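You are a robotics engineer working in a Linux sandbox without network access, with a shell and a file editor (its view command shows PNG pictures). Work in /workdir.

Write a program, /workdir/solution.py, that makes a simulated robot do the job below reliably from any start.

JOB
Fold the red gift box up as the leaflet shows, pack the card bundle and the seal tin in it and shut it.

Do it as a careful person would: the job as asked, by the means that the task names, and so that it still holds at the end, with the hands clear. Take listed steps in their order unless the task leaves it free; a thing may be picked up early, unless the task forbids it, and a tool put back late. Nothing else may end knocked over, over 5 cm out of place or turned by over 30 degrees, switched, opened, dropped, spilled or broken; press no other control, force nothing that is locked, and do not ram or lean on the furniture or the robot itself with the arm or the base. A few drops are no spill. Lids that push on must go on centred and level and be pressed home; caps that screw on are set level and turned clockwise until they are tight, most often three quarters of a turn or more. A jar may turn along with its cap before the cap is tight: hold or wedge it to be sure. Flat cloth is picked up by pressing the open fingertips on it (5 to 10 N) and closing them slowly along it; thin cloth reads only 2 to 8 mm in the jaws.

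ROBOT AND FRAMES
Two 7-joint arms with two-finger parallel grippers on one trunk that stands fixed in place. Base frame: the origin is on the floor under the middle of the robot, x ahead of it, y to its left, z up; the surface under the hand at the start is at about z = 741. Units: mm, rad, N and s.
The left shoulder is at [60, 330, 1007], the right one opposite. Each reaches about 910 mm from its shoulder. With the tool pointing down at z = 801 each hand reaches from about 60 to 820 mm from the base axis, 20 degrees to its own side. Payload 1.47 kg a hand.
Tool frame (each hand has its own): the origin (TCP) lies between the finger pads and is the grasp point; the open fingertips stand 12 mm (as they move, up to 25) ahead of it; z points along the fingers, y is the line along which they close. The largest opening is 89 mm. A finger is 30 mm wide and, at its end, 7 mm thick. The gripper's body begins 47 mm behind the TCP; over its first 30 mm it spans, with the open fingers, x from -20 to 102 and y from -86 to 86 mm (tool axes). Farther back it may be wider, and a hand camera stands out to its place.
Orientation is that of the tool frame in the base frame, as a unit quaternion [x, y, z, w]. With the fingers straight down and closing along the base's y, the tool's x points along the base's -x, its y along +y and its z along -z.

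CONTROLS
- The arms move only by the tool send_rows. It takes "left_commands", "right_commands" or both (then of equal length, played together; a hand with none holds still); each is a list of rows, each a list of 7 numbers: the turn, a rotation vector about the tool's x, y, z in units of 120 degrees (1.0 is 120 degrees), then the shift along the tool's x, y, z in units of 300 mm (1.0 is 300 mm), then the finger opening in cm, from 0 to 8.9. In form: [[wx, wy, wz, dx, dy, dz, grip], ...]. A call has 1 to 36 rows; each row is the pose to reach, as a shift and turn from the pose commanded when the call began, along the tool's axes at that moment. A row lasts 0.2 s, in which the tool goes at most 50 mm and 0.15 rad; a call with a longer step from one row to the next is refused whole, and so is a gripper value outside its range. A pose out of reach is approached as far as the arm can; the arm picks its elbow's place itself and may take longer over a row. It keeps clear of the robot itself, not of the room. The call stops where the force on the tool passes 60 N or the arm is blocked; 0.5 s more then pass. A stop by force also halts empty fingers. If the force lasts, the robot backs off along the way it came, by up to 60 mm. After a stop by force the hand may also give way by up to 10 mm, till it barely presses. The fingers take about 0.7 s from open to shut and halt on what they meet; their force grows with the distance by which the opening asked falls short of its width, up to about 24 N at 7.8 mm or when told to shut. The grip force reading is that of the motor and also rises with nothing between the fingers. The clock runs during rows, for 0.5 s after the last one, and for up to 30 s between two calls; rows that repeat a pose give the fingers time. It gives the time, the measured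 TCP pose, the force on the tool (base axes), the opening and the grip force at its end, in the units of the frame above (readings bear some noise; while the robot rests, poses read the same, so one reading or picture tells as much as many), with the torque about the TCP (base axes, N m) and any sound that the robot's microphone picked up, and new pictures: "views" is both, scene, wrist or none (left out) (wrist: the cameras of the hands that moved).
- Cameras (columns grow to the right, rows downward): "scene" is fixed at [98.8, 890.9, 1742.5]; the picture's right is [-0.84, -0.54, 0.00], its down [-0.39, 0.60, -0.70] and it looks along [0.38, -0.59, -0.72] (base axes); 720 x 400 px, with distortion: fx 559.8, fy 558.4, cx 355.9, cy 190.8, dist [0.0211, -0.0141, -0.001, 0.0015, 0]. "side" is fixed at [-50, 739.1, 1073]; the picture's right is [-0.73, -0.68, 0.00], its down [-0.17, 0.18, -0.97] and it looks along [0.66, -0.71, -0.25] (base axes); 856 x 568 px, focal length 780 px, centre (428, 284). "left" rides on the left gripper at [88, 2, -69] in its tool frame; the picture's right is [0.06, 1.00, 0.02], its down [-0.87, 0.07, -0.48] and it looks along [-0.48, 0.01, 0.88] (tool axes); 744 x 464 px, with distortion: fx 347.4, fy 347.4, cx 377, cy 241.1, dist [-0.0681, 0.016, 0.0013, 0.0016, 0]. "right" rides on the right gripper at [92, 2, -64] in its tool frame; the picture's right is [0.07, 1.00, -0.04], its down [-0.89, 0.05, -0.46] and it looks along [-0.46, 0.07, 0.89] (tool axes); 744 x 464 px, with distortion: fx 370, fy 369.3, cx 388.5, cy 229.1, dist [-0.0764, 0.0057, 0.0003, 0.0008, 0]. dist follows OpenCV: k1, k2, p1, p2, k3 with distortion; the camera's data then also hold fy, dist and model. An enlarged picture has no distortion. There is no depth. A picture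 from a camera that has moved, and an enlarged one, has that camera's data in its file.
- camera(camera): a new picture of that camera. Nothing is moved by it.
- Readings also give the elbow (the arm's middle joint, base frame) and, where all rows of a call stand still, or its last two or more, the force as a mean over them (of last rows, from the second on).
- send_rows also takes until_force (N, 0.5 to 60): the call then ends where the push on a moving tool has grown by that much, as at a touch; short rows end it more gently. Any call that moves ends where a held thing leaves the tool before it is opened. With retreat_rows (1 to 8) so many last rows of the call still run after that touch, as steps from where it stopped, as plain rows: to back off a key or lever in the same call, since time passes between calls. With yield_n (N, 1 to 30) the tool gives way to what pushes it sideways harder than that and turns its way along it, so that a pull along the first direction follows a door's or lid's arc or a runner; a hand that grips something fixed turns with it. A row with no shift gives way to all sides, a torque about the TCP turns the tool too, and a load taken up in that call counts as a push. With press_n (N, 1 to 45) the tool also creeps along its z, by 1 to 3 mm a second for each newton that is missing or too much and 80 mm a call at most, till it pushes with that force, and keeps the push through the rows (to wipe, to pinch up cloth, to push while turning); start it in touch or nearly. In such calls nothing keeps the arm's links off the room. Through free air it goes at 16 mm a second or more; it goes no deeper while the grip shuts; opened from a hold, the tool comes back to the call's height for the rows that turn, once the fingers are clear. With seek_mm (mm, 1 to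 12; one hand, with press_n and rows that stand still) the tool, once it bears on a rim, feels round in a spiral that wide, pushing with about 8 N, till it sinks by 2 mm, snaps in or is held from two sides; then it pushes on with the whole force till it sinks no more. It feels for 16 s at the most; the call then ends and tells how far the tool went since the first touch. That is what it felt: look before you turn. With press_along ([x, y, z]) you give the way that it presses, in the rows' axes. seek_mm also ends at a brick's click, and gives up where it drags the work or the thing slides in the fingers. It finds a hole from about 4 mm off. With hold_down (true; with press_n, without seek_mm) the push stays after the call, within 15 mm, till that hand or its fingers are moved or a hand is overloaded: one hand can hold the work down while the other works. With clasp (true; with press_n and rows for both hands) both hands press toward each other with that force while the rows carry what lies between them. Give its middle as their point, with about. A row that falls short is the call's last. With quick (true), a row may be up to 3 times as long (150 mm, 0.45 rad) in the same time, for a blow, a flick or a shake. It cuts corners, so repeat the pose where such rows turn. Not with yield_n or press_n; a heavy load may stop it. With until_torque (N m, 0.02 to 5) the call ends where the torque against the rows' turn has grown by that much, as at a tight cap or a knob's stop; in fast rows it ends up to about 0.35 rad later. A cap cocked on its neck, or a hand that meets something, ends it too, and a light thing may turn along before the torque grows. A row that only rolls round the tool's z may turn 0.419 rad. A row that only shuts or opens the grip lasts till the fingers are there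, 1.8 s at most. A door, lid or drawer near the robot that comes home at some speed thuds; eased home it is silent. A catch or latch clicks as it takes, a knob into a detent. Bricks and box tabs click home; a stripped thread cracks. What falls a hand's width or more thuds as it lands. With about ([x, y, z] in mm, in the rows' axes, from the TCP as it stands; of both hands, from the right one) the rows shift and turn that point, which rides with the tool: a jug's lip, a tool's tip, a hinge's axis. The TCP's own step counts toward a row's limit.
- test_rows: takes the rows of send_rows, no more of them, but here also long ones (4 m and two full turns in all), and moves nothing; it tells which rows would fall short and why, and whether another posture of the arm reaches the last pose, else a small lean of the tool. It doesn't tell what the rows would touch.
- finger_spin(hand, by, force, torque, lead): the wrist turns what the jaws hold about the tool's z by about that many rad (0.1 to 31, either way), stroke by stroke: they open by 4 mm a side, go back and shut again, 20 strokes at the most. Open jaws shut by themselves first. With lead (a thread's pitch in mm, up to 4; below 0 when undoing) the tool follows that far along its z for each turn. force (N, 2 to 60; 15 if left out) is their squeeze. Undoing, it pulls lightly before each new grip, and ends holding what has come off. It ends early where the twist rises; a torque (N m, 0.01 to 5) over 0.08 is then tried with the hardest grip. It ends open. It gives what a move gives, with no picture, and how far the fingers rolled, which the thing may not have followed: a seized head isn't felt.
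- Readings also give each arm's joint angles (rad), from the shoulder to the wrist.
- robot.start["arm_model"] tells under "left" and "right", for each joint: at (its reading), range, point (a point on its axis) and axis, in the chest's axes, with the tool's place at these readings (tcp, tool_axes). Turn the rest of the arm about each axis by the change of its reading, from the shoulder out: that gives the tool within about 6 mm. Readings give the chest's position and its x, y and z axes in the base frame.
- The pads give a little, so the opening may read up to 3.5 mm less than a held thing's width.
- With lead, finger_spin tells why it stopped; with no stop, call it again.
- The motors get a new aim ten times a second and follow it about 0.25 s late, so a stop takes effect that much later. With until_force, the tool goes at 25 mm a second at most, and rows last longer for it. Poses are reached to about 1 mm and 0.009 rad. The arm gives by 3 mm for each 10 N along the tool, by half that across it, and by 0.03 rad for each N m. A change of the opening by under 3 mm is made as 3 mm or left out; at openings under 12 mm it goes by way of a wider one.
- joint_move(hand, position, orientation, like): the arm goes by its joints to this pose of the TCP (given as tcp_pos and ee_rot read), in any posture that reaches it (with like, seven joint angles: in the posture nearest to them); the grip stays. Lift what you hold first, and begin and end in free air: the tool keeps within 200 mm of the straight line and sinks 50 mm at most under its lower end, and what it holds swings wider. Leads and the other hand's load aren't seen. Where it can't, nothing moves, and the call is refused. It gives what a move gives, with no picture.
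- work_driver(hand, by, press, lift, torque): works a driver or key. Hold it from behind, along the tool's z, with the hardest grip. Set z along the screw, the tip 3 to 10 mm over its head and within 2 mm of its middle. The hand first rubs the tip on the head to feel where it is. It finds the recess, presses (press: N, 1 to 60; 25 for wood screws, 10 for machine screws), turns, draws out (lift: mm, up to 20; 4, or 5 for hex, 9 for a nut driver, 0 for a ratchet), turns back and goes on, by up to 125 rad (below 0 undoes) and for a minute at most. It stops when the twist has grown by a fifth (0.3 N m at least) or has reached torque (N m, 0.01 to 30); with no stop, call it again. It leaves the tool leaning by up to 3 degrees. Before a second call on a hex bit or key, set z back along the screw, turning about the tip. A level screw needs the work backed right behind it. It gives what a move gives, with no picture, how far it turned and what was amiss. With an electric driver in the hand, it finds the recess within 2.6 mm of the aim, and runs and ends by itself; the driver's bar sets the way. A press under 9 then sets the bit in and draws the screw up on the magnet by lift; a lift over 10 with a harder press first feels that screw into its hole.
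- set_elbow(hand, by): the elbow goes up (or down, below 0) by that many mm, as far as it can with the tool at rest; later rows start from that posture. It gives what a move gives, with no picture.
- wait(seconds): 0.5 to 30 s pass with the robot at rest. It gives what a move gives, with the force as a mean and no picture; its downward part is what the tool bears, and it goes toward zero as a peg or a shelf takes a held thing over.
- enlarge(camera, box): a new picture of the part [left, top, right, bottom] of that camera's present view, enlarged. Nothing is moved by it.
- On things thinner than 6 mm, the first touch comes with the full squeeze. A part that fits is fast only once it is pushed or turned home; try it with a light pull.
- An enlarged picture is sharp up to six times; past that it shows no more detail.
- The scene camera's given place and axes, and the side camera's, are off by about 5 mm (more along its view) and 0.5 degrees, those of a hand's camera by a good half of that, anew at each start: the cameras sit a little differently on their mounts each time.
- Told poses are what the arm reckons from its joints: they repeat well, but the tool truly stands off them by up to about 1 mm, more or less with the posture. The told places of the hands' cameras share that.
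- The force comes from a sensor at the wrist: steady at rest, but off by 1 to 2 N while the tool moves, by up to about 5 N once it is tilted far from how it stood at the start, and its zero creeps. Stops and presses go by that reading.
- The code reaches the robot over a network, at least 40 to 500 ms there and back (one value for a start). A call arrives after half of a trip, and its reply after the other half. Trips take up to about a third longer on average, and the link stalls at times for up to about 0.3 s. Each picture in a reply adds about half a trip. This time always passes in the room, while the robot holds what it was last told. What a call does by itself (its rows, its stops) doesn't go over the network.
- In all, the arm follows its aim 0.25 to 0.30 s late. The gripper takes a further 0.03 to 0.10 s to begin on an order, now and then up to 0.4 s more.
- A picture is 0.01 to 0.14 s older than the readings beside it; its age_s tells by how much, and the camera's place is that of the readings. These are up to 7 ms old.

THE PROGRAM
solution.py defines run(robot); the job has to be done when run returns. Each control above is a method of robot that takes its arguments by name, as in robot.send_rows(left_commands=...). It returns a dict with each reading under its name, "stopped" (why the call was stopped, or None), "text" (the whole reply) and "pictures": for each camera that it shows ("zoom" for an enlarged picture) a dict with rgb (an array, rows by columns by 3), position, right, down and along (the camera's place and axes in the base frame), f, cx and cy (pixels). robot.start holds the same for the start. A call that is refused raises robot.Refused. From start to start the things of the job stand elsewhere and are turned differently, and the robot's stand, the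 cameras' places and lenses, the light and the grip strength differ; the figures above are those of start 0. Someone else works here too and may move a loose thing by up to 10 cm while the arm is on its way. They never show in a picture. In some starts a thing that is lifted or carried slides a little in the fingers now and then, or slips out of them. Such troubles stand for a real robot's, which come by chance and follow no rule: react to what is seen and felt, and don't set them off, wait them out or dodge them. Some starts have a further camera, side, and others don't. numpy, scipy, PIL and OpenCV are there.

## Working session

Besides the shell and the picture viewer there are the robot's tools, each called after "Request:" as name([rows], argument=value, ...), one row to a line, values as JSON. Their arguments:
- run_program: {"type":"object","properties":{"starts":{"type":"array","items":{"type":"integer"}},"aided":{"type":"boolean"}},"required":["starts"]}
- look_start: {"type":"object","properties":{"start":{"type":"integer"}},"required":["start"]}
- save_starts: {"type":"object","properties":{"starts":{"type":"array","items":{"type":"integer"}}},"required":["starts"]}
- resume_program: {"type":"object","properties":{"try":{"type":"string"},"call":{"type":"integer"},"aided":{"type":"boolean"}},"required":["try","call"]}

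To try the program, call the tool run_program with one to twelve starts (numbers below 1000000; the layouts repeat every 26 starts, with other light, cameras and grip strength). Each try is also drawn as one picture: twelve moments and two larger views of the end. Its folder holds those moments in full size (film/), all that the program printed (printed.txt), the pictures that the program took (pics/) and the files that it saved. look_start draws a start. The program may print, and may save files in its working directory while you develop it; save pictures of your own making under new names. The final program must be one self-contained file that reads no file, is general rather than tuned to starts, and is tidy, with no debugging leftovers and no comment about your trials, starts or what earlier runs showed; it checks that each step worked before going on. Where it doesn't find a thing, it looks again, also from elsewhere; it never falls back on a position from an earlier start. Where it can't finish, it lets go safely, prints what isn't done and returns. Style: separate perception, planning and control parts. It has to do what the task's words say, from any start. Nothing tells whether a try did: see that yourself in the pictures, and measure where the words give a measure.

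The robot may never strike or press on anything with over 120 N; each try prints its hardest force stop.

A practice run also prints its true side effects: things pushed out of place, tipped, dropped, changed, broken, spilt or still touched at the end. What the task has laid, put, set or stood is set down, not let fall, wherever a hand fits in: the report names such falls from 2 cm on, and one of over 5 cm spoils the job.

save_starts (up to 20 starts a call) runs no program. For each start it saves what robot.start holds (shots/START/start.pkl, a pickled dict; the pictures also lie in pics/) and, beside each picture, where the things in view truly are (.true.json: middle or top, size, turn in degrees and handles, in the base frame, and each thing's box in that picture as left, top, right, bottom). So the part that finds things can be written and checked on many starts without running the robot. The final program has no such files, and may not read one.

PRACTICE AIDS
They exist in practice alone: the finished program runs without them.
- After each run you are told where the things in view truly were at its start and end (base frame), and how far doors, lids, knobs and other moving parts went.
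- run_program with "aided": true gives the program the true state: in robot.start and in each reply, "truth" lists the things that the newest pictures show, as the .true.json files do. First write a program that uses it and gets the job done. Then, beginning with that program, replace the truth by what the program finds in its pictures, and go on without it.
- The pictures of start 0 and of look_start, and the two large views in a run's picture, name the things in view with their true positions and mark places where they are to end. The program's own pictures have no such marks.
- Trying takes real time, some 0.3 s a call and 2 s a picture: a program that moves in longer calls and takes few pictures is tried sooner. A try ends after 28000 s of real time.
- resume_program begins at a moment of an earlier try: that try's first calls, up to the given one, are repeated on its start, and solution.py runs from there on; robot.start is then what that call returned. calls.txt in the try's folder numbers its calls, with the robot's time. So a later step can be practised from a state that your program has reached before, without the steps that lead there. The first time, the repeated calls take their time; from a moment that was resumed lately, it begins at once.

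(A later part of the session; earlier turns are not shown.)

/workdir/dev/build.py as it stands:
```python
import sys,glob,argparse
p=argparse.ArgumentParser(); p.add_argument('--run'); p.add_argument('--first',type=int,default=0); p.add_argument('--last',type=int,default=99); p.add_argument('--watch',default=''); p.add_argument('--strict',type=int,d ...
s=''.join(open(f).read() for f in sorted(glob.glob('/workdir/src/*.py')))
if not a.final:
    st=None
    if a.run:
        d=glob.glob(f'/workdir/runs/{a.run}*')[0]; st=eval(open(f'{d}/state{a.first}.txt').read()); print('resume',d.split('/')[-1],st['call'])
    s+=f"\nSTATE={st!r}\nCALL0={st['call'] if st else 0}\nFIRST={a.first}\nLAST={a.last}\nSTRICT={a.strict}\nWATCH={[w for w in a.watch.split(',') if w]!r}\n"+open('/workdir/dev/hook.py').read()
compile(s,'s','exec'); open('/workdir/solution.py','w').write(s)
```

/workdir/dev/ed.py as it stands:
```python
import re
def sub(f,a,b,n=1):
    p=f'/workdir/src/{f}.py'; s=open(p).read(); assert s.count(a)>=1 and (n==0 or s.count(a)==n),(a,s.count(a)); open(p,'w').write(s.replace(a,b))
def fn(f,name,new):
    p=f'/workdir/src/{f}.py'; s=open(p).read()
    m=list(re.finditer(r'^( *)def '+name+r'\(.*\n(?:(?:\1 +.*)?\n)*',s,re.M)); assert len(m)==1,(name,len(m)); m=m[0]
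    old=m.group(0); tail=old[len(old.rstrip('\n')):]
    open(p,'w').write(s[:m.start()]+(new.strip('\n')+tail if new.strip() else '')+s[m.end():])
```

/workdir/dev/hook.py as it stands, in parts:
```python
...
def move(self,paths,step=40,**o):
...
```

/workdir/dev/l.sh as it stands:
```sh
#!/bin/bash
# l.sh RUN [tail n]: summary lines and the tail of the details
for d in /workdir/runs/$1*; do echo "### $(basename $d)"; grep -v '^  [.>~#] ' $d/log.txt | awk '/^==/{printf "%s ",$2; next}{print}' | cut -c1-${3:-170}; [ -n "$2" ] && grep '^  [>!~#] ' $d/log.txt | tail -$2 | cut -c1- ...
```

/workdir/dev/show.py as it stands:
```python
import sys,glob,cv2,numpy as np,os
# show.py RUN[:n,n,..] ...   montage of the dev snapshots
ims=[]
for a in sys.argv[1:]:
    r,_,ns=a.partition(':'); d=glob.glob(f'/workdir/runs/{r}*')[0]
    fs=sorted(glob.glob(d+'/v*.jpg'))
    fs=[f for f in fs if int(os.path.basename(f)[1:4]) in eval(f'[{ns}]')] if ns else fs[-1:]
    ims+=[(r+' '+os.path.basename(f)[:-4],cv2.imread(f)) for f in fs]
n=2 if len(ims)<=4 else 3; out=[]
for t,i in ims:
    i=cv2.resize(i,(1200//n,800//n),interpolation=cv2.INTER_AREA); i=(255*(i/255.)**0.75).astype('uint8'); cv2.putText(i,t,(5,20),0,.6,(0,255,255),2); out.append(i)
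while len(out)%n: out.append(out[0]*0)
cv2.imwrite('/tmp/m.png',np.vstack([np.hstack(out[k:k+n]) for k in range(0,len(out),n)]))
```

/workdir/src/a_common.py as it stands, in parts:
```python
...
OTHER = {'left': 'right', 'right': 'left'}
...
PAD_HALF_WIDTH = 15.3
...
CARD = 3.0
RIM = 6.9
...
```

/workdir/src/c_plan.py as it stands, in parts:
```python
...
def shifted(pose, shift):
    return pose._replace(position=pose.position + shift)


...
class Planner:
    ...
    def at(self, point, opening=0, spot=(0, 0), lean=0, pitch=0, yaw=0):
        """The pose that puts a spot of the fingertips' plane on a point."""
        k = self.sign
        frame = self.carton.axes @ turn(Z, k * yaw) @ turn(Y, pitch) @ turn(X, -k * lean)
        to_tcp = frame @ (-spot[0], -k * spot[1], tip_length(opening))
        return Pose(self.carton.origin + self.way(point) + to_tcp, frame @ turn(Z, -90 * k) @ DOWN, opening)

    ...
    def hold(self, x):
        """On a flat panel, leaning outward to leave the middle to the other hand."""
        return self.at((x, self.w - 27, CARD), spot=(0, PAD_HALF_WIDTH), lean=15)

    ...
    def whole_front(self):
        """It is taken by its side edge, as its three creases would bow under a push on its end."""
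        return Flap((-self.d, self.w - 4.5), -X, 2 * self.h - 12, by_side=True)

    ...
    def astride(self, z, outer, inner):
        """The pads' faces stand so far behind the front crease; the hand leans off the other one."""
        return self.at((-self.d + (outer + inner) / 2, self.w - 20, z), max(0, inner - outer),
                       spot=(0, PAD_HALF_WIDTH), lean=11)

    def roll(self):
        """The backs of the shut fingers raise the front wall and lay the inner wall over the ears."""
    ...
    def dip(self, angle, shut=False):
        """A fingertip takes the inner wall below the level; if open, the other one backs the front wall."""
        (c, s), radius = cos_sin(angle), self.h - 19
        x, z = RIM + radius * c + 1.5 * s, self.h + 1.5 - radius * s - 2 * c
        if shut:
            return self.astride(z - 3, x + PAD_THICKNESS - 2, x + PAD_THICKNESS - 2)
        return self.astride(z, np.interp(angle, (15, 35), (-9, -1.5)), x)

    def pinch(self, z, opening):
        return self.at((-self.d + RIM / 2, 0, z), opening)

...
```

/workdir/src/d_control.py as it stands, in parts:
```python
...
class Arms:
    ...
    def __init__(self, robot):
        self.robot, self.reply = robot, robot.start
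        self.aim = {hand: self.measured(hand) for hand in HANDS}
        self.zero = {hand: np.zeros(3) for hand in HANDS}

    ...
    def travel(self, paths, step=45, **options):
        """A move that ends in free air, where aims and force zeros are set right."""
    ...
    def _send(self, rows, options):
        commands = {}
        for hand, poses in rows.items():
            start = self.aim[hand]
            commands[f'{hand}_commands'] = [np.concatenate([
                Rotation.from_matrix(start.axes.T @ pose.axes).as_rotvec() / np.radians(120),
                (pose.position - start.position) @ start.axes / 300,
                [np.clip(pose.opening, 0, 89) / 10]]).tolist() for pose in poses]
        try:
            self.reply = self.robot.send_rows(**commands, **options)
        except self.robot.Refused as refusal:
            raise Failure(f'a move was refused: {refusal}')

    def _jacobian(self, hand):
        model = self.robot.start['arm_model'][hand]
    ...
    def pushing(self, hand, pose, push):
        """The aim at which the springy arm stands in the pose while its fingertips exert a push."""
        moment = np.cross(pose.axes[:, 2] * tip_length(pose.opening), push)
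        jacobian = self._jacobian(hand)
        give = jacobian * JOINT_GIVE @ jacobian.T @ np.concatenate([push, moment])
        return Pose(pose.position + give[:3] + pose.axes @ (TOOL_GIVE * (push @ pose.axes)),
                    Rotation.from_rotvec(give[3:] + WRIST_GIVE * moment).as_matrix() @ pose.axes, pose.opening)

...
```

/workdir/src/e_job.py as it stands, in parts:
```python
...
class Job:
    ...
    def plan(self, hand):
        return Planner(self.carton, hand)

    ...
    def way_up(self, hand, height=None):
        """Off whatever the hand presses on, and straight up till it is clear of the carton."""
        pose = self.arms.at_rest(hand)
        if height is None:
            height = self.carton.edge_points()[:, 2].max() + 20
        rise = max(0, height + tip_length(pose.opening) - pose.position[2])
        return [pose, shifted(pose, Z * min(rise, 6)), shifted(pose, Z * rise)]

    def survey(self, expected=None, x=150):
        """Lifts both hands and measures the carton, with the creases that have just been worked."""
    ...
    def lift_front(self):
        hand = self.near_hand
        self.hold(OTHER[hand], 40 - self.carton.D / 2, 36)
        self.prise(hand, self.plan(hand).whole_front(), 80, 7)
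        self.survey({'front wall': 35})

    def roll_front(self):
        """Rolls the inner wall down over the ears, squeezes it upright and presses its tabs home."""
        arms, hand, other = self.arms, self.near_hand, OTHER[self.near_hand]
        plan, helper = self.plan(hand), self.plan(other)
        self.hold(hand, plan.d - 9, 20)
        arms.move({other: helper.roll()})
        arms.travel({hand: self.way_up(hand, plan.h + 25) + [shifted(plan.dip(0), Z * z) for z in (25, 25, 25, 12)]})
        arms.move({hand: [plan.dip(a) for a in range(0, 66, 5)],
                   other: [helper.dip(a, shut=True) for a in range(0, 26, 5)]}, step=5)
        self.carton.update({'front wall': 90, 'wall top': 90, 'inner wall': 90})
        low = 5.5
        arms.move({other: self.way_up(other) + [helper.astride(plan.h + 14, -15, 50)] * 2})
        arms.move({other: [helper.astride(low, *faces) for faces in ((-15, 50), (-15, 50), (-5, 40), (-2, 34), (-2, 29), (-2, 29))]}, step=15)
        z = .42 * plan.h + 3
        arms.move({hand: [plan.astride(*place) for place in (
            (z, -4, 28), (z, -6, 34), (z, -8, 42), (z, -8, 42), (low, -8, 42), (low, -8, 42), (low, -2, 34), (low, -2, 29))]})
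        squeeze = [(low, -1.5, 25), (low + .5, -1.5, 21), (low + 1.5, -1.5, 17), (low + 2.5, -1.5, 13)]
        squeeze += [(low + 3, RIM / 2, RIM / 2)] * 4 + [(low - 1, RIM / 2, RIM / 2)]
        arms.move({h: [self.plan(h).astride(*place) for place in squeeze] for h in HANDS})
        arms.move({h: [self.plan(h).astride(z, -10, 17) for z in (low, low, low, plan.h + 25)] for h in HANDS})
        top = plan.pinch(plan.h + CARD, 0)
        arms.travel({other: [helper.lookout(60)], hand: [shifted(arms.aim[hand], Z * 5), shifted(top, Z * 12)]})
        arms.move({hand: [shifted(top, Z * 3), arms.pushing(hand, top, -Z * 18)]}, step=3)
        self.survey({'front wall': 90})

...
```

Request:
resume_program(try="033_start2", call=75, aided=true)

```text
start 2: the program ran to its end; ended at 251 s after 40 calls; force stops 0; side effects: none; picture: runs/038_start2/film.png
truly, at the start (base frame, mm): red gift box middle [489.0, -80.0, 733.0], turned -44.0 degrees; card bundle middle [466.0, 249.0, 740.0], turned -122.0 degrees; red gift box inside top [491.0, -78.0, 735.0], turned -44.0 degrees; seal tin middle [559.0, -235.0, 741.0], turned -93.0 degrees; red gift box inner wall middle [394.0, -176.0, 733.0], turned to 0.0 degrees (shut 90.0, open 0.0); red gift box wall top middle [412.0, -158.0, 733.0], turned to -0.0 degrees (shut 90.0, open 0.0); red gift box front wall middle [430.0, -140.0, 733.0], turned to -0.0 degrees (shut 90.0, open 0.0); red gift box right front ear middle [501.0, -215.0, 733.0], turned to -0.0 degrees (shut 90.0, open 0.0); red gift box left front ear middle [353.0, -70.0, 733.0], turned to -0.0 degrees (shut 90.0, open 0.0); red gift box right side middle [563.0, -152.0, 733.0], turned to 0.0 degrees (shut 90.0, open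 0.0); red gift box left back ear middle [475.0, 53.0, 733.0], turned to 0.0 degrees (shut 90.0, open 0.0); red gift box left lid wing middle [541.0, 105.0, 733.0], turned to 0.0 degrees (shut 90.0, open 0.0); red gift box left side middle [416.0, -7.0, 733.0], turned to 0.0 degrees (shut 90.0, open 0.0); red gift box back wall middle [549.0, -19.0, 733.0], turned to -0.0 degrees (shut 90.0, open 0.0); red gift box right back ear middle [622.0, -92.0, 733.0], turned to 0.0 degrees (shut 90.0, open 0.0); red gift box lid middle [605.0, 38.0, 733.0], turned to -0.0 degrees (shut 90.0, open 0.0)
truly, at the end (base frame, mm): red gift box middle [447.0, -6.0, 733.0], turned -128.0 degrees; card bundle middle [466.0, 249.0, 740.0], turned -122.0 degrees; red gift box inside top [449.0, -7.0, 735.0], turned -128.0 degrees; seal tin middle [547.0, -254.0, 741.0], turned -58.0 degrees; red gift box left back ear middle [567.0, 12.0, 755.0], turned to -9.5 degrees (shut 90.0, open 0.0); red gift box lid middle [578.0, -107.0, 733.0], turned to -0.0 degrees (shut 90.0, open 0.0); red gift box left side middle [498.0, 60.0, 755.0], turned to 85.6 degrees (shut 90.0, open 0.0); red gift box left lid wing middle [637.0, -35.0, 733.0], turned to 0.2 degrees (shut 90.0, open 0.0); red gift box lid flap middle [638.0, -153.0, 733.0], turned to 0.2 degrees (shut 90.0, open 0.0); red gift box back wall middle [515.0, -58.0, 733.0], turned to 0.0 degrees (shut 90.0, open 0.0); red gift box right back ear middle [460.0, -127.0, 755.0], turned to -10.8 degrees (shut 90.0, open 0.0); red gift box right lid wing middle [523.0, -182.0, 733.0], turned to 0.0 degrees (shut 90.0, open 0.0); red gift box left front ear middle [432.0, 74.0, 757.0], turned to 87.0 degrees (shut 90.0, open 0.0);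 red gift box inner wall middle [393.0, 36.0, 783.0], turned to 63.0 degrees (shut 90.0, open 0.0); red gift box right side middle [397.0, -72.0, 755.0], turned to 86.0 degrees (shut 90.0, open 0.0); red gift box wall top middle [376.0, 49.0, 771.0], turned to 43.6 degrees (shut 90.0, open 0.0)
truly, parts that move: red gift box inner wall turns from 90 (shut) to 0 (open) degrees: 0 at the start, 0 to 108.6 on the way, 63 at the end; red gift box wall top turns from 90 (shut) to 0 (open) degrees: -0 at the start, -0 to 74.9 on the way, 43.6 at the end; red gift box front wall turns from 90 (shut) to 0 (open) degrees: -0 at the start, -0 to 92.4 on the way, 51.9 at the end; red gift box right front ear turns from 90 (shut) to 0 (open) degrees: -0 at the start, -0 to 108 on the way, 87.3 at the end; red gift box left front ear turns from 90 (shut) to 0 (open) degrees: -0 at the start, -0 to 107.9 on the way, 87 at the end; red gift box right side turns from 90 (shut) to 0 (open) degrees: 0 at the start, 0 to 88.2 on the way, 86 at the end; red gift box left back ear turns from 90 (shut) to 0 (open) degrees: 0 at the start, -9.5 to 0 on the way, -9.5 at the end; red gift box left lid wing turns from 90 (shut) to 0 (open) degrees: 0 at the start, 0 to 0.2 on the way, 0.2 at the end
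END False the inner wall
```

```bash
cd /workdir && grep -v '^  \. ' runs/038_start2/log.txt | sed 's/box\[[^]]*\] //' | cut -c1-130 | head -40; dev/l.sh 038 8 150 | tail -n +4
```

```text
== 6 the front wall call 75 t 170.0 real 0
  > 78 hold+6 l[-21.5  39.8   6.2] F[-0.4 -1.  35.7] w0
  > 80 prise+13 r[-144.4  -91.4    0.3] F[-0.3 -5.   3.4] w0
  > 81 prise+18 r[-83.1 -88.4  77.5] F[-0.3  0.  -0.1] w0
  > 82 prise+20 r[-127.9 -103.2   48.8] F[-0.1 -0.1  0. ] w0
  > 83 prise+13 r[-144.6  -92.3    0.1] F[-1.3 -8.7  6.1] w0
  > 84 prise+18 r[-84.  -92.   76.8] F[ -3.3 -10.4   4.4] w0
  > 85 prise+20 r[-127.9 -102.7   49.4] F[-0.3 -0.1  0.1] w0
 S 88 share 0.92 err[-0.9 -0.2  0.4] fw=34(34) ls=82(82) lfe=87(89) lbe=-10(0) rs=82(82) rfe=87(89) rbe=-11(0)
== 7 the inner wall call 88 t 202.9 real 56
  > 91 hold+6 r[ 54.8 -40.2   6.6] F[-3.3 -0.9 22.1] w0
  > 92 roll_front+5 l[-27.6  46.9  57.4] F[-4.9  1.6  8.5] w0
  # 94 err[-1.9 -1.2  0.4] fw=92 wt=62 iw=17 lfe=108 rfe=108
  > 96 roll_front+7 r[-54.4 -46.8  25. ] F[ 0.2 -0.3  1. ] w21 l[-28.1  46.9  33.4] F[0.6 0.4 2.8] w0
  # 97 err[22.1  3.8 24.4] fw=88 wt=74 iw=58 ls=88 lfe=91 rs=88 rfe=91
  > 98 roll_front+11 l[-44.9  47.4  60.8] F[ 0.1  0.  -0.2] w65
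  # 99 err[22.1  3.8 24.4]
  > 100 roll_front+12 l[-48.3  45.7  15. ] F[-1.  -0.9  4.9] w63
  # 101 err[ 7.1  7.8 31.4] fw=91 iw=95
  > 102 roll_front+14 r[-48.3 -45.5   8.7] F[2.8 2.5 1.5] w30
  # 103 err[ 7.1  9.8 30.4] wt=71 iw=99
  > 104 roll_front+18 l[-57.4  45.7  14.4] F[-3.2  0.  12.7] w53 r[-58.9 -45.9   8.2] F[1.8 2.2 2. ] w0
  # 105 err[ 7.1  3.8 22.4] iw=107
  > 106 roll_front+19 l[-61.8  45.1  73.6] F[-4.4 -3.2  1.2] w54 r[-57.6 -46.3  71.6] F[ 4.5  3.6 -1.9] w26
  # 107 err[20.1  3.8 23.4] tilt11 wt=58
  ~ 108 stopped in row 4 (left hand): the held thing left the tool
  > 110 roll_front+22 r[-63.2  -3.2  37.7] F[0.6 0.3 0.3] w0
  # 111 err[39.1  5.8 37.4] fw=52 wt=44 iw=63 lfe=87 rfe=87
 S 114 share 0.63 err[-6.7  6.   0.4]
 RETRY the inner wall
 EXC RuntimeError('retry')
  # 115 err[-6.7  6.   0.4]
END False the inner wall t 248.0 real 136
 RETRY the inner wall
 EXC RuntimeError('retry')
END False the inner wall t 248.0 real 136
  > 104 roll_front+18 l[-57.4  45.7  14.4] F[-3.2  0.  12.7] w53 r[-58.9 -45.9   8.2] F[1.8 2.2 2. ] w0
  # 105 box[486.1  -0.2  -0.6] err[ 7.1  3.8 22.4] iw=107
  > 106 roll_front+19 l[-61.8  45.1  73.6] F[-4.4 -3.2  1.2] w54 r[-57.6 -46.3  71.6] F[ 4.5  3.6 -1.9] w26
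  # 107 box[486.1  -0.2  -0.6] err[20.1  3.8 23.4] tilt11 wt=58
  ~ 108 stopped in row 4 (left hand): the held thing left the tool
  > 110 roll_front+22 r[-63.2  -3.2  37.7] F[0.6 0.3 0.3] w0
  # 111 box[486.1  -0.2  -0.6] err[39.1  5.8 37.4] fw=52 wt=44 iw=63 lfe=87 rfe=87
  # 115 box[440.3  -0.  -37.6] err[-6.7  6.   0.4]
```

```bash
cd /workdir && python - <<'EOF'
import sys; sys.path.insert(0,'dev')
from ed import *
sub('e_job',"self.way_up(hand, plan.h + 25) + [shifted(plan.dip(0), Z * z) for z in (25, 25, 25, 12)]","self.way_up(hand, self.carton.z + plan.h + 35)\n                     + [shifted(plan.dip(0), Z * z) for z in (35, 35, 16)]")
sub('e_job',"whole_front(), 80, 7","whole_front(), 80, 9")
sub('e_job',"self.hold(hand, plan.d - 9, 20)","self.hold(hand, plan.d - 15, 20)")
EOF
python dev/build.py --run 038_start2 --first 7 --watch roll_front
```

```text
resume 038_start2 88
```

Request:
resume_program(try="038_start2", call=88, aided=true)

```text
start 2: the program ran to its end; ended at 244 s after 22 calls; force stops 0; side effects: gift box is still touched; gift box front is still touched; gift box inner is still touched; gift box right side is still touched; picture: runs/039_start2/film.png
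truly, at the start (base frame, mm): red gift box middle [489.0, -80.0, 733.0], turned -44.0 degrees; card bundle middle [466.0, 249.0, 740.0], turned -122.0 degrees; red gift box inside top [491.0, -78.0, 735.0], turned -44.0 degrees; seal tin middle [559.0, -235.0, 741.0], turned -93.0 degrees; red gift box inner wall middle [394.0, -176.0, 733.0], turned to 0.0 degrees (shut 90.0, open 0.0); red gift box wall top middle [412.0, -158.0, 733.0], turned to -0.0 degrees (shut 90.0, open 0.0); red gift box front wall middle [430.0, -140.0, 733.0], turned to -0.0 degrees (shut 90.0, open 0.0); red gift box right front ear middle [501.0, -215.0, 733.0], turned to -0.0 degrees (shut 90.0, open 0.0); red gift box left front ear middle [353.0, -70.0, 733.0], turned to -0.0 degrees (shut 90.0, open 0.0); red gift box right side middle [563.0, -152.0, 733.0], turned to 0.0 degrees (shut 90.0, open 0.0); red gift box left back ear middle [475.0, 53.0, 733.0], turned to 0.0 degrees (shut 90.0, open 0.0); red gift box left lid wing middle [541.0, 105.0, 733.0], turned to 0.0 degrees (shut 90.0, open 0.0); red gift box left side middle [416.0, -7.0, 733.0], turned to 0.0 degrees (shut 90.0, open 0.0); red gift box back wall middle [549.0, -19.0, 733.0], turned to -0.0 degrees (shut 90.0, open 0.0); red gift box right back ear middle [622.0, -92.0, 733.0], turned to 0.0 degrees (shut 90.0, open 0.0); red gift box lid middle [605.0, 38.0, 733.0], turned to -0.0 degrees (shut 90.0, open 0.0)
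truly, at the end (base frame, mm): red gift box middle [532.0, 49.0, 836.0], turned -117.0 degrees; card bundle middle [466.0, 249.0, 740.0], turned -122.0 degrees; red gift box inside top [534.0, 47.0, 837.0], turned -117.0 degrees; red gift box right front ear middle [455.0, 18.0, 843.0], turned to 89.9 degrees (shut 90.0, open 0.0); red gift box left front ear middle [498.0, 103.0, 889.0], turned to 89.9 degrees (shut 90.0, open 0.0); red gift box wall top middle [476.0, 50.0, 885.0], turned to 71.4 degrees (shut 90.0, open 0.0); red gift box inner wall middle [480.0, 59.0, 867.0], turned to 108.7 degrees (shut 90.0, open 0.0); red gift box right side middle [498.0, -27.0, 820.0], turned to 88.2 degrees (shut 90.0, open 0.0); red gift box front wall middle [474.0, 62.0, 866.0], turned to 89.9 degrees (shut 90.0, open 0.0); red gift box left side middle [565.0, 104.0, 892.0], turned to 88.4 degrees (shut 90.0, open 0.0); red gift box right back ear middle [573.0, -62.0, 804.0], turned to -10.8 degrees (shut 90.0, open 0.0); red gift box left back ear middle [643.0, 76.0, 880.0], turned to -9.5 degrees (shut 90.0, open 0.0); red gift box back wall middle [610.0, 17.0, 822.0], turned to -1.3 degrees (shut 90.0, open 0.0); red gift box right lid wing middle [648.0, -87.0, 766.0], turned to 0.0 degrees (shut 90.0, open 0.0); red gift box left lid wing middle [723.0, 62.0, 848.0], turned to 0.1 degrees (shut 90.0, open 0.0); red gift box lid middle [683.0, -12.0, 808.0], turned to -0.6 degrees (shut 90.0, open 0.0)
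truly, parts that move: red gift box inner wall turns from 90 (shut) to 0 (open) degrees: 0 at the start, 0 to 109.7 on the way, 108.7 at the end; red gift box wall top turns from 90 (shut) to 0 (open) degrees: -0 at the start, -0 to 73.9 on the way, 71.4 at the end; red gift box front wall turns from 90 (shut) to 0 (open) degrees: -0 at the start, -0 to 91.5 on the way, 89.9 at the end; red gift box right front ear turns from 90 (shut) to 0 (open) degrees: -0 at the start, -0 to 101.1 on the way, 89.9 at the end; red gift box left front ear turns from 90 (shut) to 0 (open) degrees: -0 at the start, -0 to 101.1 on the way, 89.9 at the end; red gift box right side turns from 90 (shut) to 0 (open) degrees: 0 at the start, 0 to 88.3 on the way, 88.2 at the end; red gift box left back ear turns from 90 (shut) to 0 (open) degrees: 0 at the start, -9.5 to 0 on the way, -9.5 at the end; red gift box left lid wing turns from 90 (shut) to 0 (open) degrees: 0 at the start, 0 to 0.1 on the way, 0.1 at the end
END False the inner wall
```

```bash
cd /workdir && grep -v '^  \. ' runs/039_start2/log.txt | sed 's/box\[[^]]*\] //' | cut -c1-130 | head -90
```

```text
== 7 the inner wall call 88 t 203.8 real 0
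  > 91 hold+6 r[ 48.3 -39.6   6.5] F[-1.9 -0.2 19.3] w0
  > 92 roll_front+5 l[-27.7  46.7  57.4] F[-0.6 -0.5  5.7] w0
  # 94 err[-0.9 -0.2  0.4] fw=92 wt=57 iw=23 ls=83 lfe=101 lbe=-10 rs=83 rfe=101 rbe=-11
  ~ 96 stopped in row 18 (right hand): the held thing left the tool
  > 97 roll_front+8 r[-54.2 -46.9  25.7] F[0.5 0.3 2.9] w21 l[-29.8  46.9  32.8] F[ 0.2 -0.3  0.6] w0
  # 98 err[-0.9 -0.2  0.4] fw=88 wt=71 iw=84 ls=88 lfe=89 rs=88 rfe=89
  > 99 roll_front+12 l[-45.7  47.1  60.7] F[0.3 0.2 0.7] w65
  # 100 err[-0.9 -0.2  0.4]
  > 101 roll_front+13 l[-49.3  46.8   7.8] F[0.9 0.1 0.9] w31
  # 102 err[-1.9  0.8  1.4]
  > 103 roll_front+15 r[-49.7 -46.4   7.8] F[ 1.3 -0.4 -0.7] w31
  # 104 err[0.1 0.8 0.4] wt=67
  > 105 roll_front+19 l[-59.8  46.5   6.9] F[-0.1  0.1  0.5] w9 r[-59.6 -46.3   6.7] F[ 0.7 -0.5  0.5] w9
  # 106 err[ 0.1 -0.2  0.4] wt=70 iw=110
  > 107 roll_front+20 l[-59.5  46.6  72. ] F[0.1 0.  0.9] w26 r[-60.1 -46.1  71.1] F[ 0.   0.1 -0.2] w27
  # 108 err[11.1  1.8 -0.6] tilt12 wt=61 iw=94
  ! 109 stops so far: 1
  ! 109 stopped in row 8 (left hand): the arm was blocked
  > 109 roll_front+22 l[  9.6 101.6 155.8] F[-4.1  2.3  0.2] w21 r[-34.6  10.3  87.6] F[ 2.4 -1.8  1.2] w26
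 FAILURE a move was stopped in row 8 (left hand): the arm was blocked; the commanded pose is now the measured one
 EXC RuntimeError('failure')
  # 110 err[-45.9 -49.2  26.4] tilt28 wt=71 iw=109
END False the inner wall t 243.7 real 78
```

```bash
cd /workdir && grep -h -o "heard.\{0,60\}" runs/02*/log.txt | sort | uniq -c | head -5; python - <<'EOF'
import sys; sys.path.insert(0,'dev')
from ed import *
fn('e_job','roll_front','''
    def roll_front(self):
        """Rolls the inner wall down over the ears, squeezes it upright and presses its tabs home."""
        arms, hand, other = self.arms, self.near_hand, OTHER[self.near_hand]
        plan, helper = self.plan(hand), self.plan(other)
        self.hold(hand, plan.d - 15, 20)
        arms.move({other: helper.roll()})
        arms.travel({hand: self.way_up(hand, self.carton.z + plan.h + 35)
                     + [shifted(plan.dip(0), Z * z) for z in (35, 35, 16)]})
        arms.move({hand: [plan.dip(a) for a in range(0, 66, 5)],
                   other: [helper.dip(a, shut=True) for a in range(0, 26, 5)]}, step=5)
        self.carton.update({'front wall': 90, 'wall top': 90, 'inner wall': 90})
        arms.move({other: self.way_up(other) + helper.straddle(plan.h + 14)}, step=15)
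        arms.move({hand: plan.straddle(.42 * plan.h + 3)}, step=15)
        arms.move({hand: plan.squeeze(), other: helper.squeeze()})
        arms.travel({other: helper.unstraddle() + [shifted(helper.on_rim(), Z * z) for z in (20, 20, 20, 10)]})
        arms.clicks = 0
        for force in (18, 28, 40):
            arms.move({other: [helper.on_rim(), arms.pushing(other, helper.on_rim(), -Z * force)]}, step=3)
            if arms.clicks > 1:
                break
        arms.move({hand: plan.unstraddle()})
        self.survey({'front wall': 90})
''')
sub('c_plan','''    def pinch(self''','''    def straddle(self, z):
        """Opens at a height, and takes the front wall and the slanting inner wall near the floor."""
        return ([self.astride(z, -10, 44)] * 3 + [self.astride(5.5, *faces) for faces in (
            (-10, 44), (-10, 44), (-5, 39), (-2, 34), (-2, 29), (-2, 29))])

    def squeeze(self):
        return [self.astride(z, -1.8, inner) for z, inner in (
            (5.5, 25), (6, 21), (7, 17), (8, 13), (8, RIM + 1.8), (8, RIM + 1.8), (6, RIM + 1.8))]

    def unstraddle(self):
        return [self.astride(z, -18, 25) for z in (6, 6, 6, self.h + 25)]

    def on_rim(self):
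        return self.at((-self.d + RIM / 2 + 1, 34, self.h + CARD), spot=(0, PAD_HALF_WIDTH), lean=11)

    def pinch(self''')
sub('d_control',"        self.zero = {","        self.clicks = 0\n        self.zero = {")
sub('d_control',"""refused: {refusal}')
""","""refused: {refusal}')
        self.clicks += str(self.reply.get('heard')).count('click')
""")
EOF
python dev/build.py --run 038_start2 --first 7 --watch roll_front+1,shut
```

```text
      5 heard: click, click
resume 038_start2 88
```

Request:
resume_program(try="038_start2", call=88, aided=true)

```text
start 2: the program ran to its end; ended at 260 s after 28 calls; force stops 0; side effects: none; picture: runs/040_start2/film.png
truly, at the start (base frame, mm): red gift box middle [489.0, -80.0, 733.0], turned -44.0 degrees; card bundle middle [466.0, 249.0, 740.0], turned -122.0 degrees; red gift box inside top [491.0, -78.0, 735.0], turned -44.0 degrees; seal tin middle [559.0, -235.0, 741.0], turned -93.0 degrees; red gift box inner wall middle [394.0, -176.0, 733.0], turned to 0.0 degrees (shut 90.0, open 0.0); red gift box wall top middle [412.0, -158.0, 733.0], turned to -0.0 degrees (shut 90.0, open 0.0); red gift box front wall middle [430.0, -140.0, 733.0], turned to -0.0 degrees (shut 90.0, open 0.0); red gift box right front ear middle [501.0, -215.0, 733.0], turned to -0.0 degrees (shut 90.0, open 0.0); red gift box left front ear middle [353.0, -70.0, 733.0], turned to -0.0 degrees (shut 90.0, open 0.0); red gift box right side middle [563.0, -152.0, 733.0], turned to 0.0 degrees (shut 90.0, open 0.0); red gift box left back ear middle [475.0, 53.0, 733.0], turned to 0.0 degrees (shut 90.0, open 0.0); red gift box left lid wing middle [541.0, 105.0, 733.0], turned to 0.0 degrees (shut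 90.0, open 0.0); red gift box left side middle [416.0, -7.0, 733.0], turned to 0.0 degrees (shut 90.0, open 0.0); red gift box back wall middle [549.0, -19.0, 733.0], turned to -0.0 degrees (shut 90.0, open 0.0); red gift box right back ear middle [622.0, -92.0, 733.0], turned to 0.0 degrees (shut 90.0, open 0.0); red gift box lid middle [605.0, 38.0, 733.0], turned to -0.0 degrees (shut 90.0, open 0.0)
truly, at the end (base frame, mm): red gift box middle [500.0, -1.0, 733.0], turned -92.0 degrees; card bundle middle [466.0, 249.0, 740.0], turned -122.0 degrees; red gift box inside top [502.0, -1.0, 735.0], turned -92.0 degrees; seal tin middle [559.0, -235.0, 741.0], turned -93.0 degrees; red gift box left back ear middle [588.0, 83.0, 755.0], turned to -9.5 degrees (shut 90.0, open 0.0); red gift box right back ear middle [581.0, -92.0, 755.0], turned to -10.8 degrees (shut 90.0, open 0.0); red gift box left side middle [503.0, 82.0, 755.0], turned to 85.6 degrees (shut 90.0, open 0.0); red gift box right side middle [497.0, -84.0, 755.0], turned to 86.0 degrees (shut 90.0, open 0.0); red gift box right lid wing middle [664.0, -100.0, 734.0], turned to 0.0 degrees (shut 90.0, open 0.0); red gift box left lid wing middle [671.0, 86.0, 734.0], turned to 0.0 degrees (shut 90.0, open 0.0); red gift box back wall middle [585.0, -4.0, 733.0], turned to -0.0 degrees (shut 90.0, open 0.0); red gift box lid middle [665.0, -7.0, 734.0], turned to 0.1 degrees (shut 90.0, open 0.0); red gift box inner wall middle [431.0, 2.0, 782.0], turned to 67.0 degrees (shut 90.0, open 0.0); red gift box left front ear middle [441.0, 56.0, 757.0], turned to 87.0 degrees (shut 90.0, open 0.0); red gift box right front ear middle [437.0, -52.0, 757.0], turned to 87.3 degrees (shut 90.0, open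 0.0); red gift box lid flap middle [740.0, -10.0, 734.0], turned to 0.0 degrees (shut 90.0, open 0.0)
truly, parts that move: red gift box inner wall turns from 90 (shut) to 0 (open) degrees: 0 at the start, 0 to 117.8 on the way, 67 at the end; red gift box wall top turns from 90 (shut) to 0 (open) degrees: -0 at the start, -0 to 70.8 on the way, 70.8 at the end; red gift box front wall turns from 90 (shut) to 0 (open) degrees: -0 at the start, -0 to 92.3 on the way, 89.6 at the end; red gift box right front ear turns from 90 (shut) to 0 (open) degrees: -0 at the start, -0 to 106.6 on the way, 87.3 at the end; red gift box left front ear turns from 90 (shut) to 0 (open) degrees: -0 at the start, -0 to 106.5 on the way, 87 at the end; red gift box right side turns from 90 (shut) to 0 (open) degrees: 0 at the start, 0 to 88.4 on the way, 86 at the end; red gift box left back ear turns from 90 (shut) to 0 (open) degrees: 0 at the start, -9.5 to 0 on the way, -9.5 at the end; red gift box left lid wing turns from 90 (shut) to 0 (open) degrees: 0 at the start, 0 to 0 on the way, 0 at the end
END False the inner wall
```

```bash
cd /workdir && grep -v '^  \. ' runs/040_start2/log.txt | sed 's/box\[[^]]*\] //' | cut -c1-130 | tail -n +5 | head -90
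```

```text
  ~ 95 stopped in row 1 (right hand): the held thing left the tool
  > 96 roll_front+8 r[-53.9 -46.6  25.8] F[ 1.  -1.1  3.5] w20 l[-29.5  46.6  32.6] F[0.3 0.1 0.4] w0
  > 97 roll_front+11 l[-49.5  46.3   8.7] F[ 0.5 -0.1  0.8] w31
  # 99 err[-1.9 -0.2  1.4] fw=88 wt=63 iw=93 ls=87 lfe=89 lbe=-10 rs=87 rfe=89 rbe=-11
  > 100 roll_front+12 r[-49.6 -46.2   8.3] F[ 0.6 -0.6 -1.3] w32
  # 101 err[ 0.1 -1.2  0.4] wt=59
  ~ 102 stopped in row 6 (right hand): the held thing left the tool
  > 103 roll_front+13 r[-59.4 -46.1   8.6] F[ 0.   0.1 -0.3] w11 l[-59.6  46.4   8.7] F[0.3 0.1 0.3] w10
  # 104 err[ 0.1 -1.2  0.4] tilt1 wt=62 iw=118
  > 106 roll_front+17 l[-57.9  19.   51. ] F[ 0.  -0.3 19.4] w0
  # 107 err[ 1.1 -0.2  0.4] wt=71 iw=107
  > 108 roll_front+17 l[-57.9  19.   50.8] F[ 0.2 -0.8 28.3] w0
  # 109 err[ 1.1 -0.2  0.4]
  > 110 roll_front+17 l[-57.9  18.9  50.5] F[-0.3 -0.8 39.5] w0
  # 111 err[ 1.1 -0.2  0.4]
  > 112 roll_front+20 r[-60.3 -46.7  72. ] F[-0.4 -0.4 -0.2] w43
 S 115 share 0.79 err[-1.5 -0.1 -0. ] iw=67(90)
 RETRY the inner wall
 EXC RuntimeError('retry')
  # 116 err[-1.5 -0.1 -0. ]
END False the inner wall t 257.7 real 108
```

```bash
cd /workdir && python - <<'EOF'
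import sys; sys.path.insert(0,'dev')
from ed import *
sub('e_job','''        for force in (18, 28, 40):
            arms.move({other: [helper.on_rim(), arms.pushing(other, helper.on_rim(), -Z * force)]}, step=3)
            if arms.clicks > 1:
                break
        arms.move({hand: plan.unstraddle()})
''','''        arms.move({other: [helper.on_rim(), arms.pushing(other, helper.on_rim(), -Z * 20)]}, step=3)
        arms.move({hand: [plan.astride(6, -3, RIM + 3)] * 3})
        for force in (30, 44):
            if arms.clicks < 2:
                arms.move({other: [arms.pushing(other, helper.on_rim(), -Z * force)]}, step=3)
        arms.move({hand: plan.unstraddle()})
''')
fn('c_plan','squeeze','''
    def squeeze(self):
        return ([self.astride(z, -1.5, inner) for z, inner in ((5.5, 25), (6, 21), (7, 17), (8, 13))]
                + [self.astride(z, RIM / 2, RIM / 2) for z in (8, 8, 8, 8, 5)])
''')
EOF
python dev/build.py --run 038_start2 --first 7 --watch roll_front+16,roll_front+17,roll_front+20,shut
```

```text
resume 038_start2 88
```

Request:
resume_program(try="038_start2", call=88, aided=true)

```text
start 2: the program ran to its end; ended at 617 s after 174 calls; force stops 0; side effects: gift box lid is still touched; picture: runs/041_start2/film.png
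truly, at the start (base frame, mm): red gift box middle [489.0, -80.0, 733.0], turned -44.0 degrees; card bundle middle [466.0, 249.0, 740.0], turned -122.0 degrees; red gift box inside top [491.0, -78.0, 735.0], turned -44.0 degrees; seal tin middle [559.0, -235.0, 741.0], turned -93.0 degrees; red gift box inner wall middle [394.0, -176.0, 733.0], turned to 0.0 degrees (shut 90.0, open 0.0); red gift box wall top middle [412.0, -158.0, 733.0], turned to -0.0 degrees (shut 90.0, open 0.0); red gift box front wall middle [430.0, -140.0, 733.0], turned to -0.0 degrees (shut 90.0, open 0.0); red gift box right front ear middle [501.0, -215.0, 733.0], turned to -0.0 degrees (shut 90.0, open 0.0); red gift box left front ear middle [353.0, -70.0, 733.0], turned to -0.0 degrees (shut 90.0, open 0.0); red gift box right side middle [563.0, -152.0, 733.0], turned to 0.0 degrees (shut 90.0, open 0.0); red gift box left back ear middle [475.0, 53.0, 733.0], turned to 0.0 degrees (shut 90.0, open 0.0); red gift box left lid wing middle [541.0, 105.0, 733.0], turned to 0.0 degrees (shut 90.0, open 0.0); red gift box left side middle [416.0, -7.0, 733.0], turned to 0.0 degrees (shut 90.0, open 0.0); red gift box back wall middle [549.0, -19.0, 733.0], turned to -0.0 degrees (shut 90.0, open 0.0); red gift box right back ear middle [622.0, -92.0, 733.0], turned to 0.0 degrees (shut 90.0, open 0.0); red gift box lid middle [605.0, 38.0, 733.0], turned to -0.0 degrees (shut 90.0, open 0.0)
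truly, at the end (base frame, mm): red gift box middle [436.0, 6.0, 733.0], turned -90.0 degrees; card bundle middle [442.0, 40.0, 743.0], turned -180.0 degrees; red gift box inside top [437.0, 6.0, 735.0], turned -90.0 degrees; seal tin middle [440.0, -28.0, 744.0], turned -168.0 degrees; red gift box lid flap middle [476.0, 6.0, 894.0], turned to -2.3 degrees (shut 90.0, open 0.0); red gift box lid middle [502.0, 6.0, 824.0], turned to 55.4 degrees (shut 90.0, open 0.0); red gift box left lid wing middle [486.0, 83.0, 820.0], turned to 89.2 degrees (shut 90.0, open 0.0); red gift box wall top middle [376.0, 6.0, 778.0], turned to 77.6 degrees (shut 90.0, open 0.0); red gift box front wall middle [372.0, 6.0, 755.0], turned to 89.5 degrees (shut 90.0, open 0.0); red gift box inner wall middle [379.0, 6.0, 757.0], turned to 101.2 degrees (shut 90.0, open 0.0); red gift box left front ear middle [376.0, 59.0, 756.0], turned to 89.6 degrees (shut 90.0, open 0.0); red gift box right lid wing middle [487.0, -71.0, 820.0], turned to 89.2 degrees (shut 90.0, open 0.0); red gift box left back ear middle [496.0, 63.0, 756.0], turned to 88.1 degrees (shut 90.0, open 0.0); red gift box back wall middle [511.0, 6.0, 752.0], turned to 55.8 degrees (shut 90.0, open 0.0); red gift box right back ear middle [496.0, -51.0, 756.0], turned to 88.1 degrees (shut 90.0, open 0.0); red gift box left side middle [436.0, 88.0, 755.0], turned to 88.9 degrees (shut 90.0, open 0.0)
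truly, parts that move: red gift box inner wall turns from 90 (shut) to 0 (open) degrees: 0 at the start, 0 to 109.5 on the way, 101.2 at the end; red gift box wall top turns from 90 (shut) to 0 (open) degrees: -0 at the start, -0 to 81.2 on the way, 77.6 at the end; red gift box front wall turns from 90 (shut) to 0 (open) degrees: -0 at the start, -0 to 91.8 on the way, 89.5 at the end; red gift box right front ear turns from 90 (shut) to 0 (open) degrees: -0 at the start, -0 to 103 on the way, 89.6 at the end; red gift box left front ear turns from 90 (shut) to 0 (open) degrees: -0 at the start, -0 to 103 on the way, 89.6 at the end; red gift box right side turns from 90 (shut) to 0 (open) degrees: 0 at the start, 0 to 88.9 on the way, 88.9 at the end; red gift box left back ear turns from 90 (shut) to 0 (open) degrees: 0 at the start, -9.5 to 157.6 on the way, 88.1 at the end; red gift box left lid wing turns from 90 (shut) to 0 (open) degrees: 0 at the start, 0 to 154.8 on the way, 89.2 at the end
END False shutting the lid
```

```bash
cd /workdir && grep -v '^  \. ' runs/041_start2/log.txt | sed 's/box\[[^]]*\] //' | cut -c1-130 | tail -n +8 | head -90
```

```text
  > 99 roll_front+16 l[-58.7  18.6  50.4] F[-1.7  0.5 22.4] w0
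  # 101 err[ 0.1 -0.2  0.4] fw=90 wt=72 iw=109 ls=88 lfe=90 lbe=-10 rs=88 rfe=90 rbe=-11
  ! 102 heard: click, click
  > 102 roll_front+17 r[-60.4 -46.1   9.9] F[-0.2 -0.   0.2] w12
  # 103 err[ 0.1 -0.2  0.4] wt=80 iw=98
  > 104 roll_front+21 r[-60.1 -46.2  72.9] F[-0.3 -0.1  0. ] w43
 S 107 share 0.85 err[-0.5 -0.5  0.1]
== 8 the left back ear call 107 t 246.4 real 77
  > 110 hold+6 r[ -8.6 -40.    6.6] F[-1.8 -0.5 15.3] w0
  > 111 fold_ear+4 l[33.7 51.2 10. ] F[ 0.7 -0.2  0.6] w0
  > 113 fold_ear+6 l[94.7 65.6 75.3] F[ 0.6 -0.4  0.2] w0
 S 116 share 0.90 err[-0.5 -0.3  0.1] lbe=90(71)
== 9 the right back ear call 116 t 266.5 real 105
  > 119 hold+6 l[-8.  39.7  6.6] F[-0.2 -0.2 12.9] w0
  > 120 fold_ear+4 r[ 34.3 -51.7  10.5] F[-0.1  0.9 -0.3] w0
  > 122 fold_ear+6 r[ 94.7 -65.9  75. ] F[-0.5 -0.1 -0.2] w0
 S 125 share 0.97 err[-0.6 -0.5  0.1] rbe=90(78)
== 10 the back wall call 125 t 286.5 real 135
  > 128 pinch_tray+5 l[-59.5   0.   13.9] F[-0.   0.9 -0.2] w10
  > 129 raise_back+8 l[-60.   -1.3  72. ] F[ 0.4  0.8 -0.7] w10
  > 131 raise_back+13 l[-59.   -0.1  13.6] F[-0.9  3.6  6.9] w10
  > 132 raise_back+15 r[  65.1 -101.6   91.8] F[ 2.7 -1.2 -0.3] w0
  > 134 raise_back+17 r[ 153.1 -130.9  124.5] F[-0.2  0.4  0.2] w0
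  > 135 release_tray+2 l[-59.8  -0.3  99.9] F[-0.2  0.7 -0.4] w30
 S 138 share 0.92 err[ 0.6  0.4 -0.2]
== 11 laying the lid back call 138 t 321.4 real 189
  > 141 hold+6 l[-10.3  39.8   6.8] F[-0.7  1.4 13.8] w0
  > 142 lay_lid_back+5 r[183.3 -38.3   7. ] F[-0.3 -0.2  1.7] w0
  > 143 lay_lid_back+6 r[183.3 -38.2   6.4] F[ 0.5  0.5 14.8] w0
  > 145 lay_lid_back+8 r[170.8 -38.1  59.6] F[ 0.1 -0.1 -0.2] w0
 S 148 share 0.95 err[ 1.1 -0.6  0.1] bw=6(6)
== 12 drawing the box near call 148 t 342.7 real 218
  > 151 pinch_tray+5 r[-59.7  -0.1  14. ] F[-0.1  0.1  0.1] w10
  > 152 draw_near+4 r[-59.7   0.5  14.3] F[-0.2 -0.4 -0.1] w10
  > 153 release_tray+2 r[-60.1   0.2 101. ] F[ 0.2  0.  -0.3] w30
 S 156 share 0.94 err[ 1.  -0.4  0.1]
== 13 the left wing call 156 t 356.8 real 236
  > 159 hold+6 r[180.1 -39.5   6.2] F[-2.2 -1.2 32.2] w0
  > 161 prise+13 l[179.6 127.6   0.4] F[-0.5 14.8  3.9] w0
  > 162 prise+18 l[179.  122.9  19.5] F[ 2.6 12.1  1.6] w0
  > 163 prise+20 l[179.9 135.3  16.5] F[ 0.6 -0.2 -0.7] w0
  > 164 fold_flap+7 l[181.3  69.7  14.6] F[1.9 2.2 2.4] w0
  > 166 fold_flap+9 l[180.2 120.1  54.8] F[ 0.9  0.1 -0.3] w0
 S 169 share 0.90 err[ 0.9 -1.3  0.2] llw=90(89)
== 14 the right wing call 169 t 390.9 real 285
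  > 172 hold+6 l[179.1  39.8   6.4] F[ 0.1 -0.5 29.2] w0
  > 174 prise+13 r[ 180.  -127.7    0. ] F[  1.  -14.7   2.4] w0
  > 175 prise+18 r[ 179.1 -122.1   19.4] F[  2.  -12.8   2.8] w0
  > 176 prise+20 r[ 180.  -134.8   16.5] F[-0.2 -0.1 -0.2] w0
  > 177 fold_flap+7 r[181.6 -69.   14.5] F[-0.1 -1.6  3. ] w0
  > 179 fold_flap+9 r[ 180.5 -119.6   53.9] F[-0.5  0.1 -0.4] w0
 S 182 share 0.95 err[ 1.1 -0.4 -0.2] bw=10(10) rlw=90(90)
== 15 the tuck flap call 182 t 425.6 real 337
  > 185 hold+6 l[146.3  40.1   6.3] F[ 0.1 -0.8 30.3] w0
  > 187 prise+13 r[273.2 -43.7   0. ] F[ 8.8 -1.8  6. ] w0
  > 188 prise+18 r[265.5 -48.6  15.6] F[12.1 -3.   1. ] w0
  > 189 prise+20 r[283.3 -43.6  16.2] F[-0.1 -0.1  0. ] w0
  > 190 fold_flap+7 r[236.9 -44.   27.6] F[0.5 0.  0.1] w0
  > 192 fold_flap+9 r[287.3 -44.3  38.5] F[ 0.1 -0.4  0.1] w0
 S 195 share 0.92 err[ 1.9 -0.4  0. ]
== 16 standing the lid up call 195 t 457.2 real 385
  > 198 pinch_tray+5 l[-60.    0.3  13.5] F[0.3 0.1 0.5] w10
  > 199 raise_back+8 l[-59.9  -0.2  71.1] F[-0.2 -0.1 -0.5] w10
  > 201 raise_back+13 l[-59.9  -0.6  12.8] F[-1.3  1.3  6.6] w10
  > 202 raise_back+15 r[ 56.5 -67.4  90.9] F[ 3.   0.5 -0.3] w0
  > 204 raise_back+17 r[152.  -97.6 124.3] F[-0.7  1.7 -0.4] w0
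  > 205 release_tray+2 l[-59.4   0.3  99.2] F[ 0.4 -0.3  0.2] w30
 S 208 share 0.91 err[ 1.9 -0.5 -0. ] iw=101(90) lf=9(17)
== 17 packing the card bundle call 208 t 492.2 real 443
  i card bundle (array([466.2, 249. , 748.4]), 58, 50.5, 1.2) ([466.0, 249.0, 740.0], -122.0, 50.0)
  i card bundle (array([465.7, 249. , 748.4]), 58, 50.5, 1.28) ([466.0, 249.0, 740.0], -122.0, 50.0)
  > 214 pick+10 l[ 28.7 244.2   6.5] F[0.2 0.4 0.2] w79
  > 215 pick+11 l[ 27.9 244.2   7.1] F[ 0.  -0.   0.3] w50
  ! 217 stopped in row 13 (left hand): the force on the tool changed by as much as was asked; the commanded pose now lies on the r
  > 217 pack+15 l[ 4.  34.7  9.9] F[0.3 0.2 1.8] w50
  > 218 pack+20 l[ 3.4 34.7 66.8] F[0.2 0.4 0.7] w56
 S 221 share 0.97 err[ 0.5 -0.6  0.1] l=10(9)
== 18 packing the seal tin call 221 t 526.0 real 478
  i seal tin (array([ 557.7, -236. ,  748.4]), 4, 45.5, 1.32) ([559.0, -235.0, 741.0], -93.0, 48.0)
  i seal tin (array([ 557.2, -236.5,  748.4]), 14, 46.0, 1.26) ([559.0, -235.0, 741.0], -93.0, 48.0)
  > 227 pick+10 r[ 121.1 -242.5    6.4] F[ 0.1 -0.1  0.2] w74
  > 228 pick+11 r[ 121.2 -242.4    7.3] F[ 0.1 -0.1  0.2] w47
  ! 230 stopped in row 13 (right hand): the force on the tool changed by as much as was asked; the commanded pose now lies on the 
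  > 230 pack+15 r[  4.6 -32.3  10.1] F[ 0.1 -0.1  1.1] w47
  > 231 pack+20 r[  4.5 -32.6  67.4] F[-0.2  0.   0.2] w54
 S 234 share 0.97 err[ 0.2 -0.6  0.2]
== 19 shutting the lid call 234 t 558.4 real 511
  > 239 shut+16 l[19.3 -0.4 67. ] F[-1.1  0.2  1.7] w73
  # 240 err[ 2.2 -0.6  0.2] bw=91 l=64
  > 241 shut+17 l[19.9  0.2 66. ] F[ 0.6 -0.8  4.7] w73
```

```bash
cd /workdir && sed -n '/== 19/,$p' runs/041_start2/log.txt | grep -v '^  \. ' | sed 's/box\[[^]]*\] //' | cut -c1-130; python dev/show.py 041:240,242,244,246,248,250
```

```text
== 19 shutting the lid call 234 t 558.4 real 511
  > 239 shut+16 l[19.3 -0.4 67. ] F[-1.1  0.2  1.7] w73
  # 240 err[ 2.2 -0.6  0.2] bw=91 l=64
  > 241 shut+17 l[19.9  0.2 66. ] F[ 0.6 -0.8  4.7] w73
  # 242 err[ 2.2 -0.6  0.2]
  > 243 shut+18 r[-63.3   0.8  68.5] F[-9.  -0.1  2.5] w77
  # 244 err[ 1.2 -0.6  0.2] bw=84 l=70 lf=3
  > 245 shut+21 l[20.2  1.1 62.1] F[3.7 0.4 7.3] w74 r[-68.4   0.6  51.3] F[-6.2  0.2  0.7] w77
  # 246 err[-0.8 -0.6  0.2] l=77 lf=-2
  ~ 247 stopped in row 3 (left hand): the held thing left the tool
  > 248 shut+22 r[-80.7   0.1  24.7] F[0.1 0.  0.3] w76
  # 249 err[-0.8 -0.6  0.2] bw=91 l=74 lf=4
  > 250 shut+24 l[13.8  0.9 47.8] F[-2.3  3.  11.3] w74
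  # 251 err[ 0.2 -0.6  0.2] l=88 lf=-16
  ~ 253 stopped in row 4 (left hand): the held thing left the tool
  > 254 shut+26 l[14.4 -0.2 87.1] F[0.1 0.2 0.2] w72
  # 255 err[-0.8 -0.6  0.2] bw=84 l=73 lf=-2
  > 256 shut+27 r[-106.5    0.1   35.2] F[0.  0.2 0.1] w76
  # 257 err[-0.8 -0.6  0.2]
  ! 258 right hand out of reach, approached as far as the arm can: row 11 (row 11: the arm would meet the other arm; short by 8.0 
 S 261 share 0.65 err[ 2.7 -0.6  0. ] bw=56(79) l=55(20) lf=-2(94)
 RETRY shutting the lid
 EXC RuntimeError('retry')
  # 262 err[ 2.7 -0.6  0. ]
END False shutting the lid t 614.0 real 614
```

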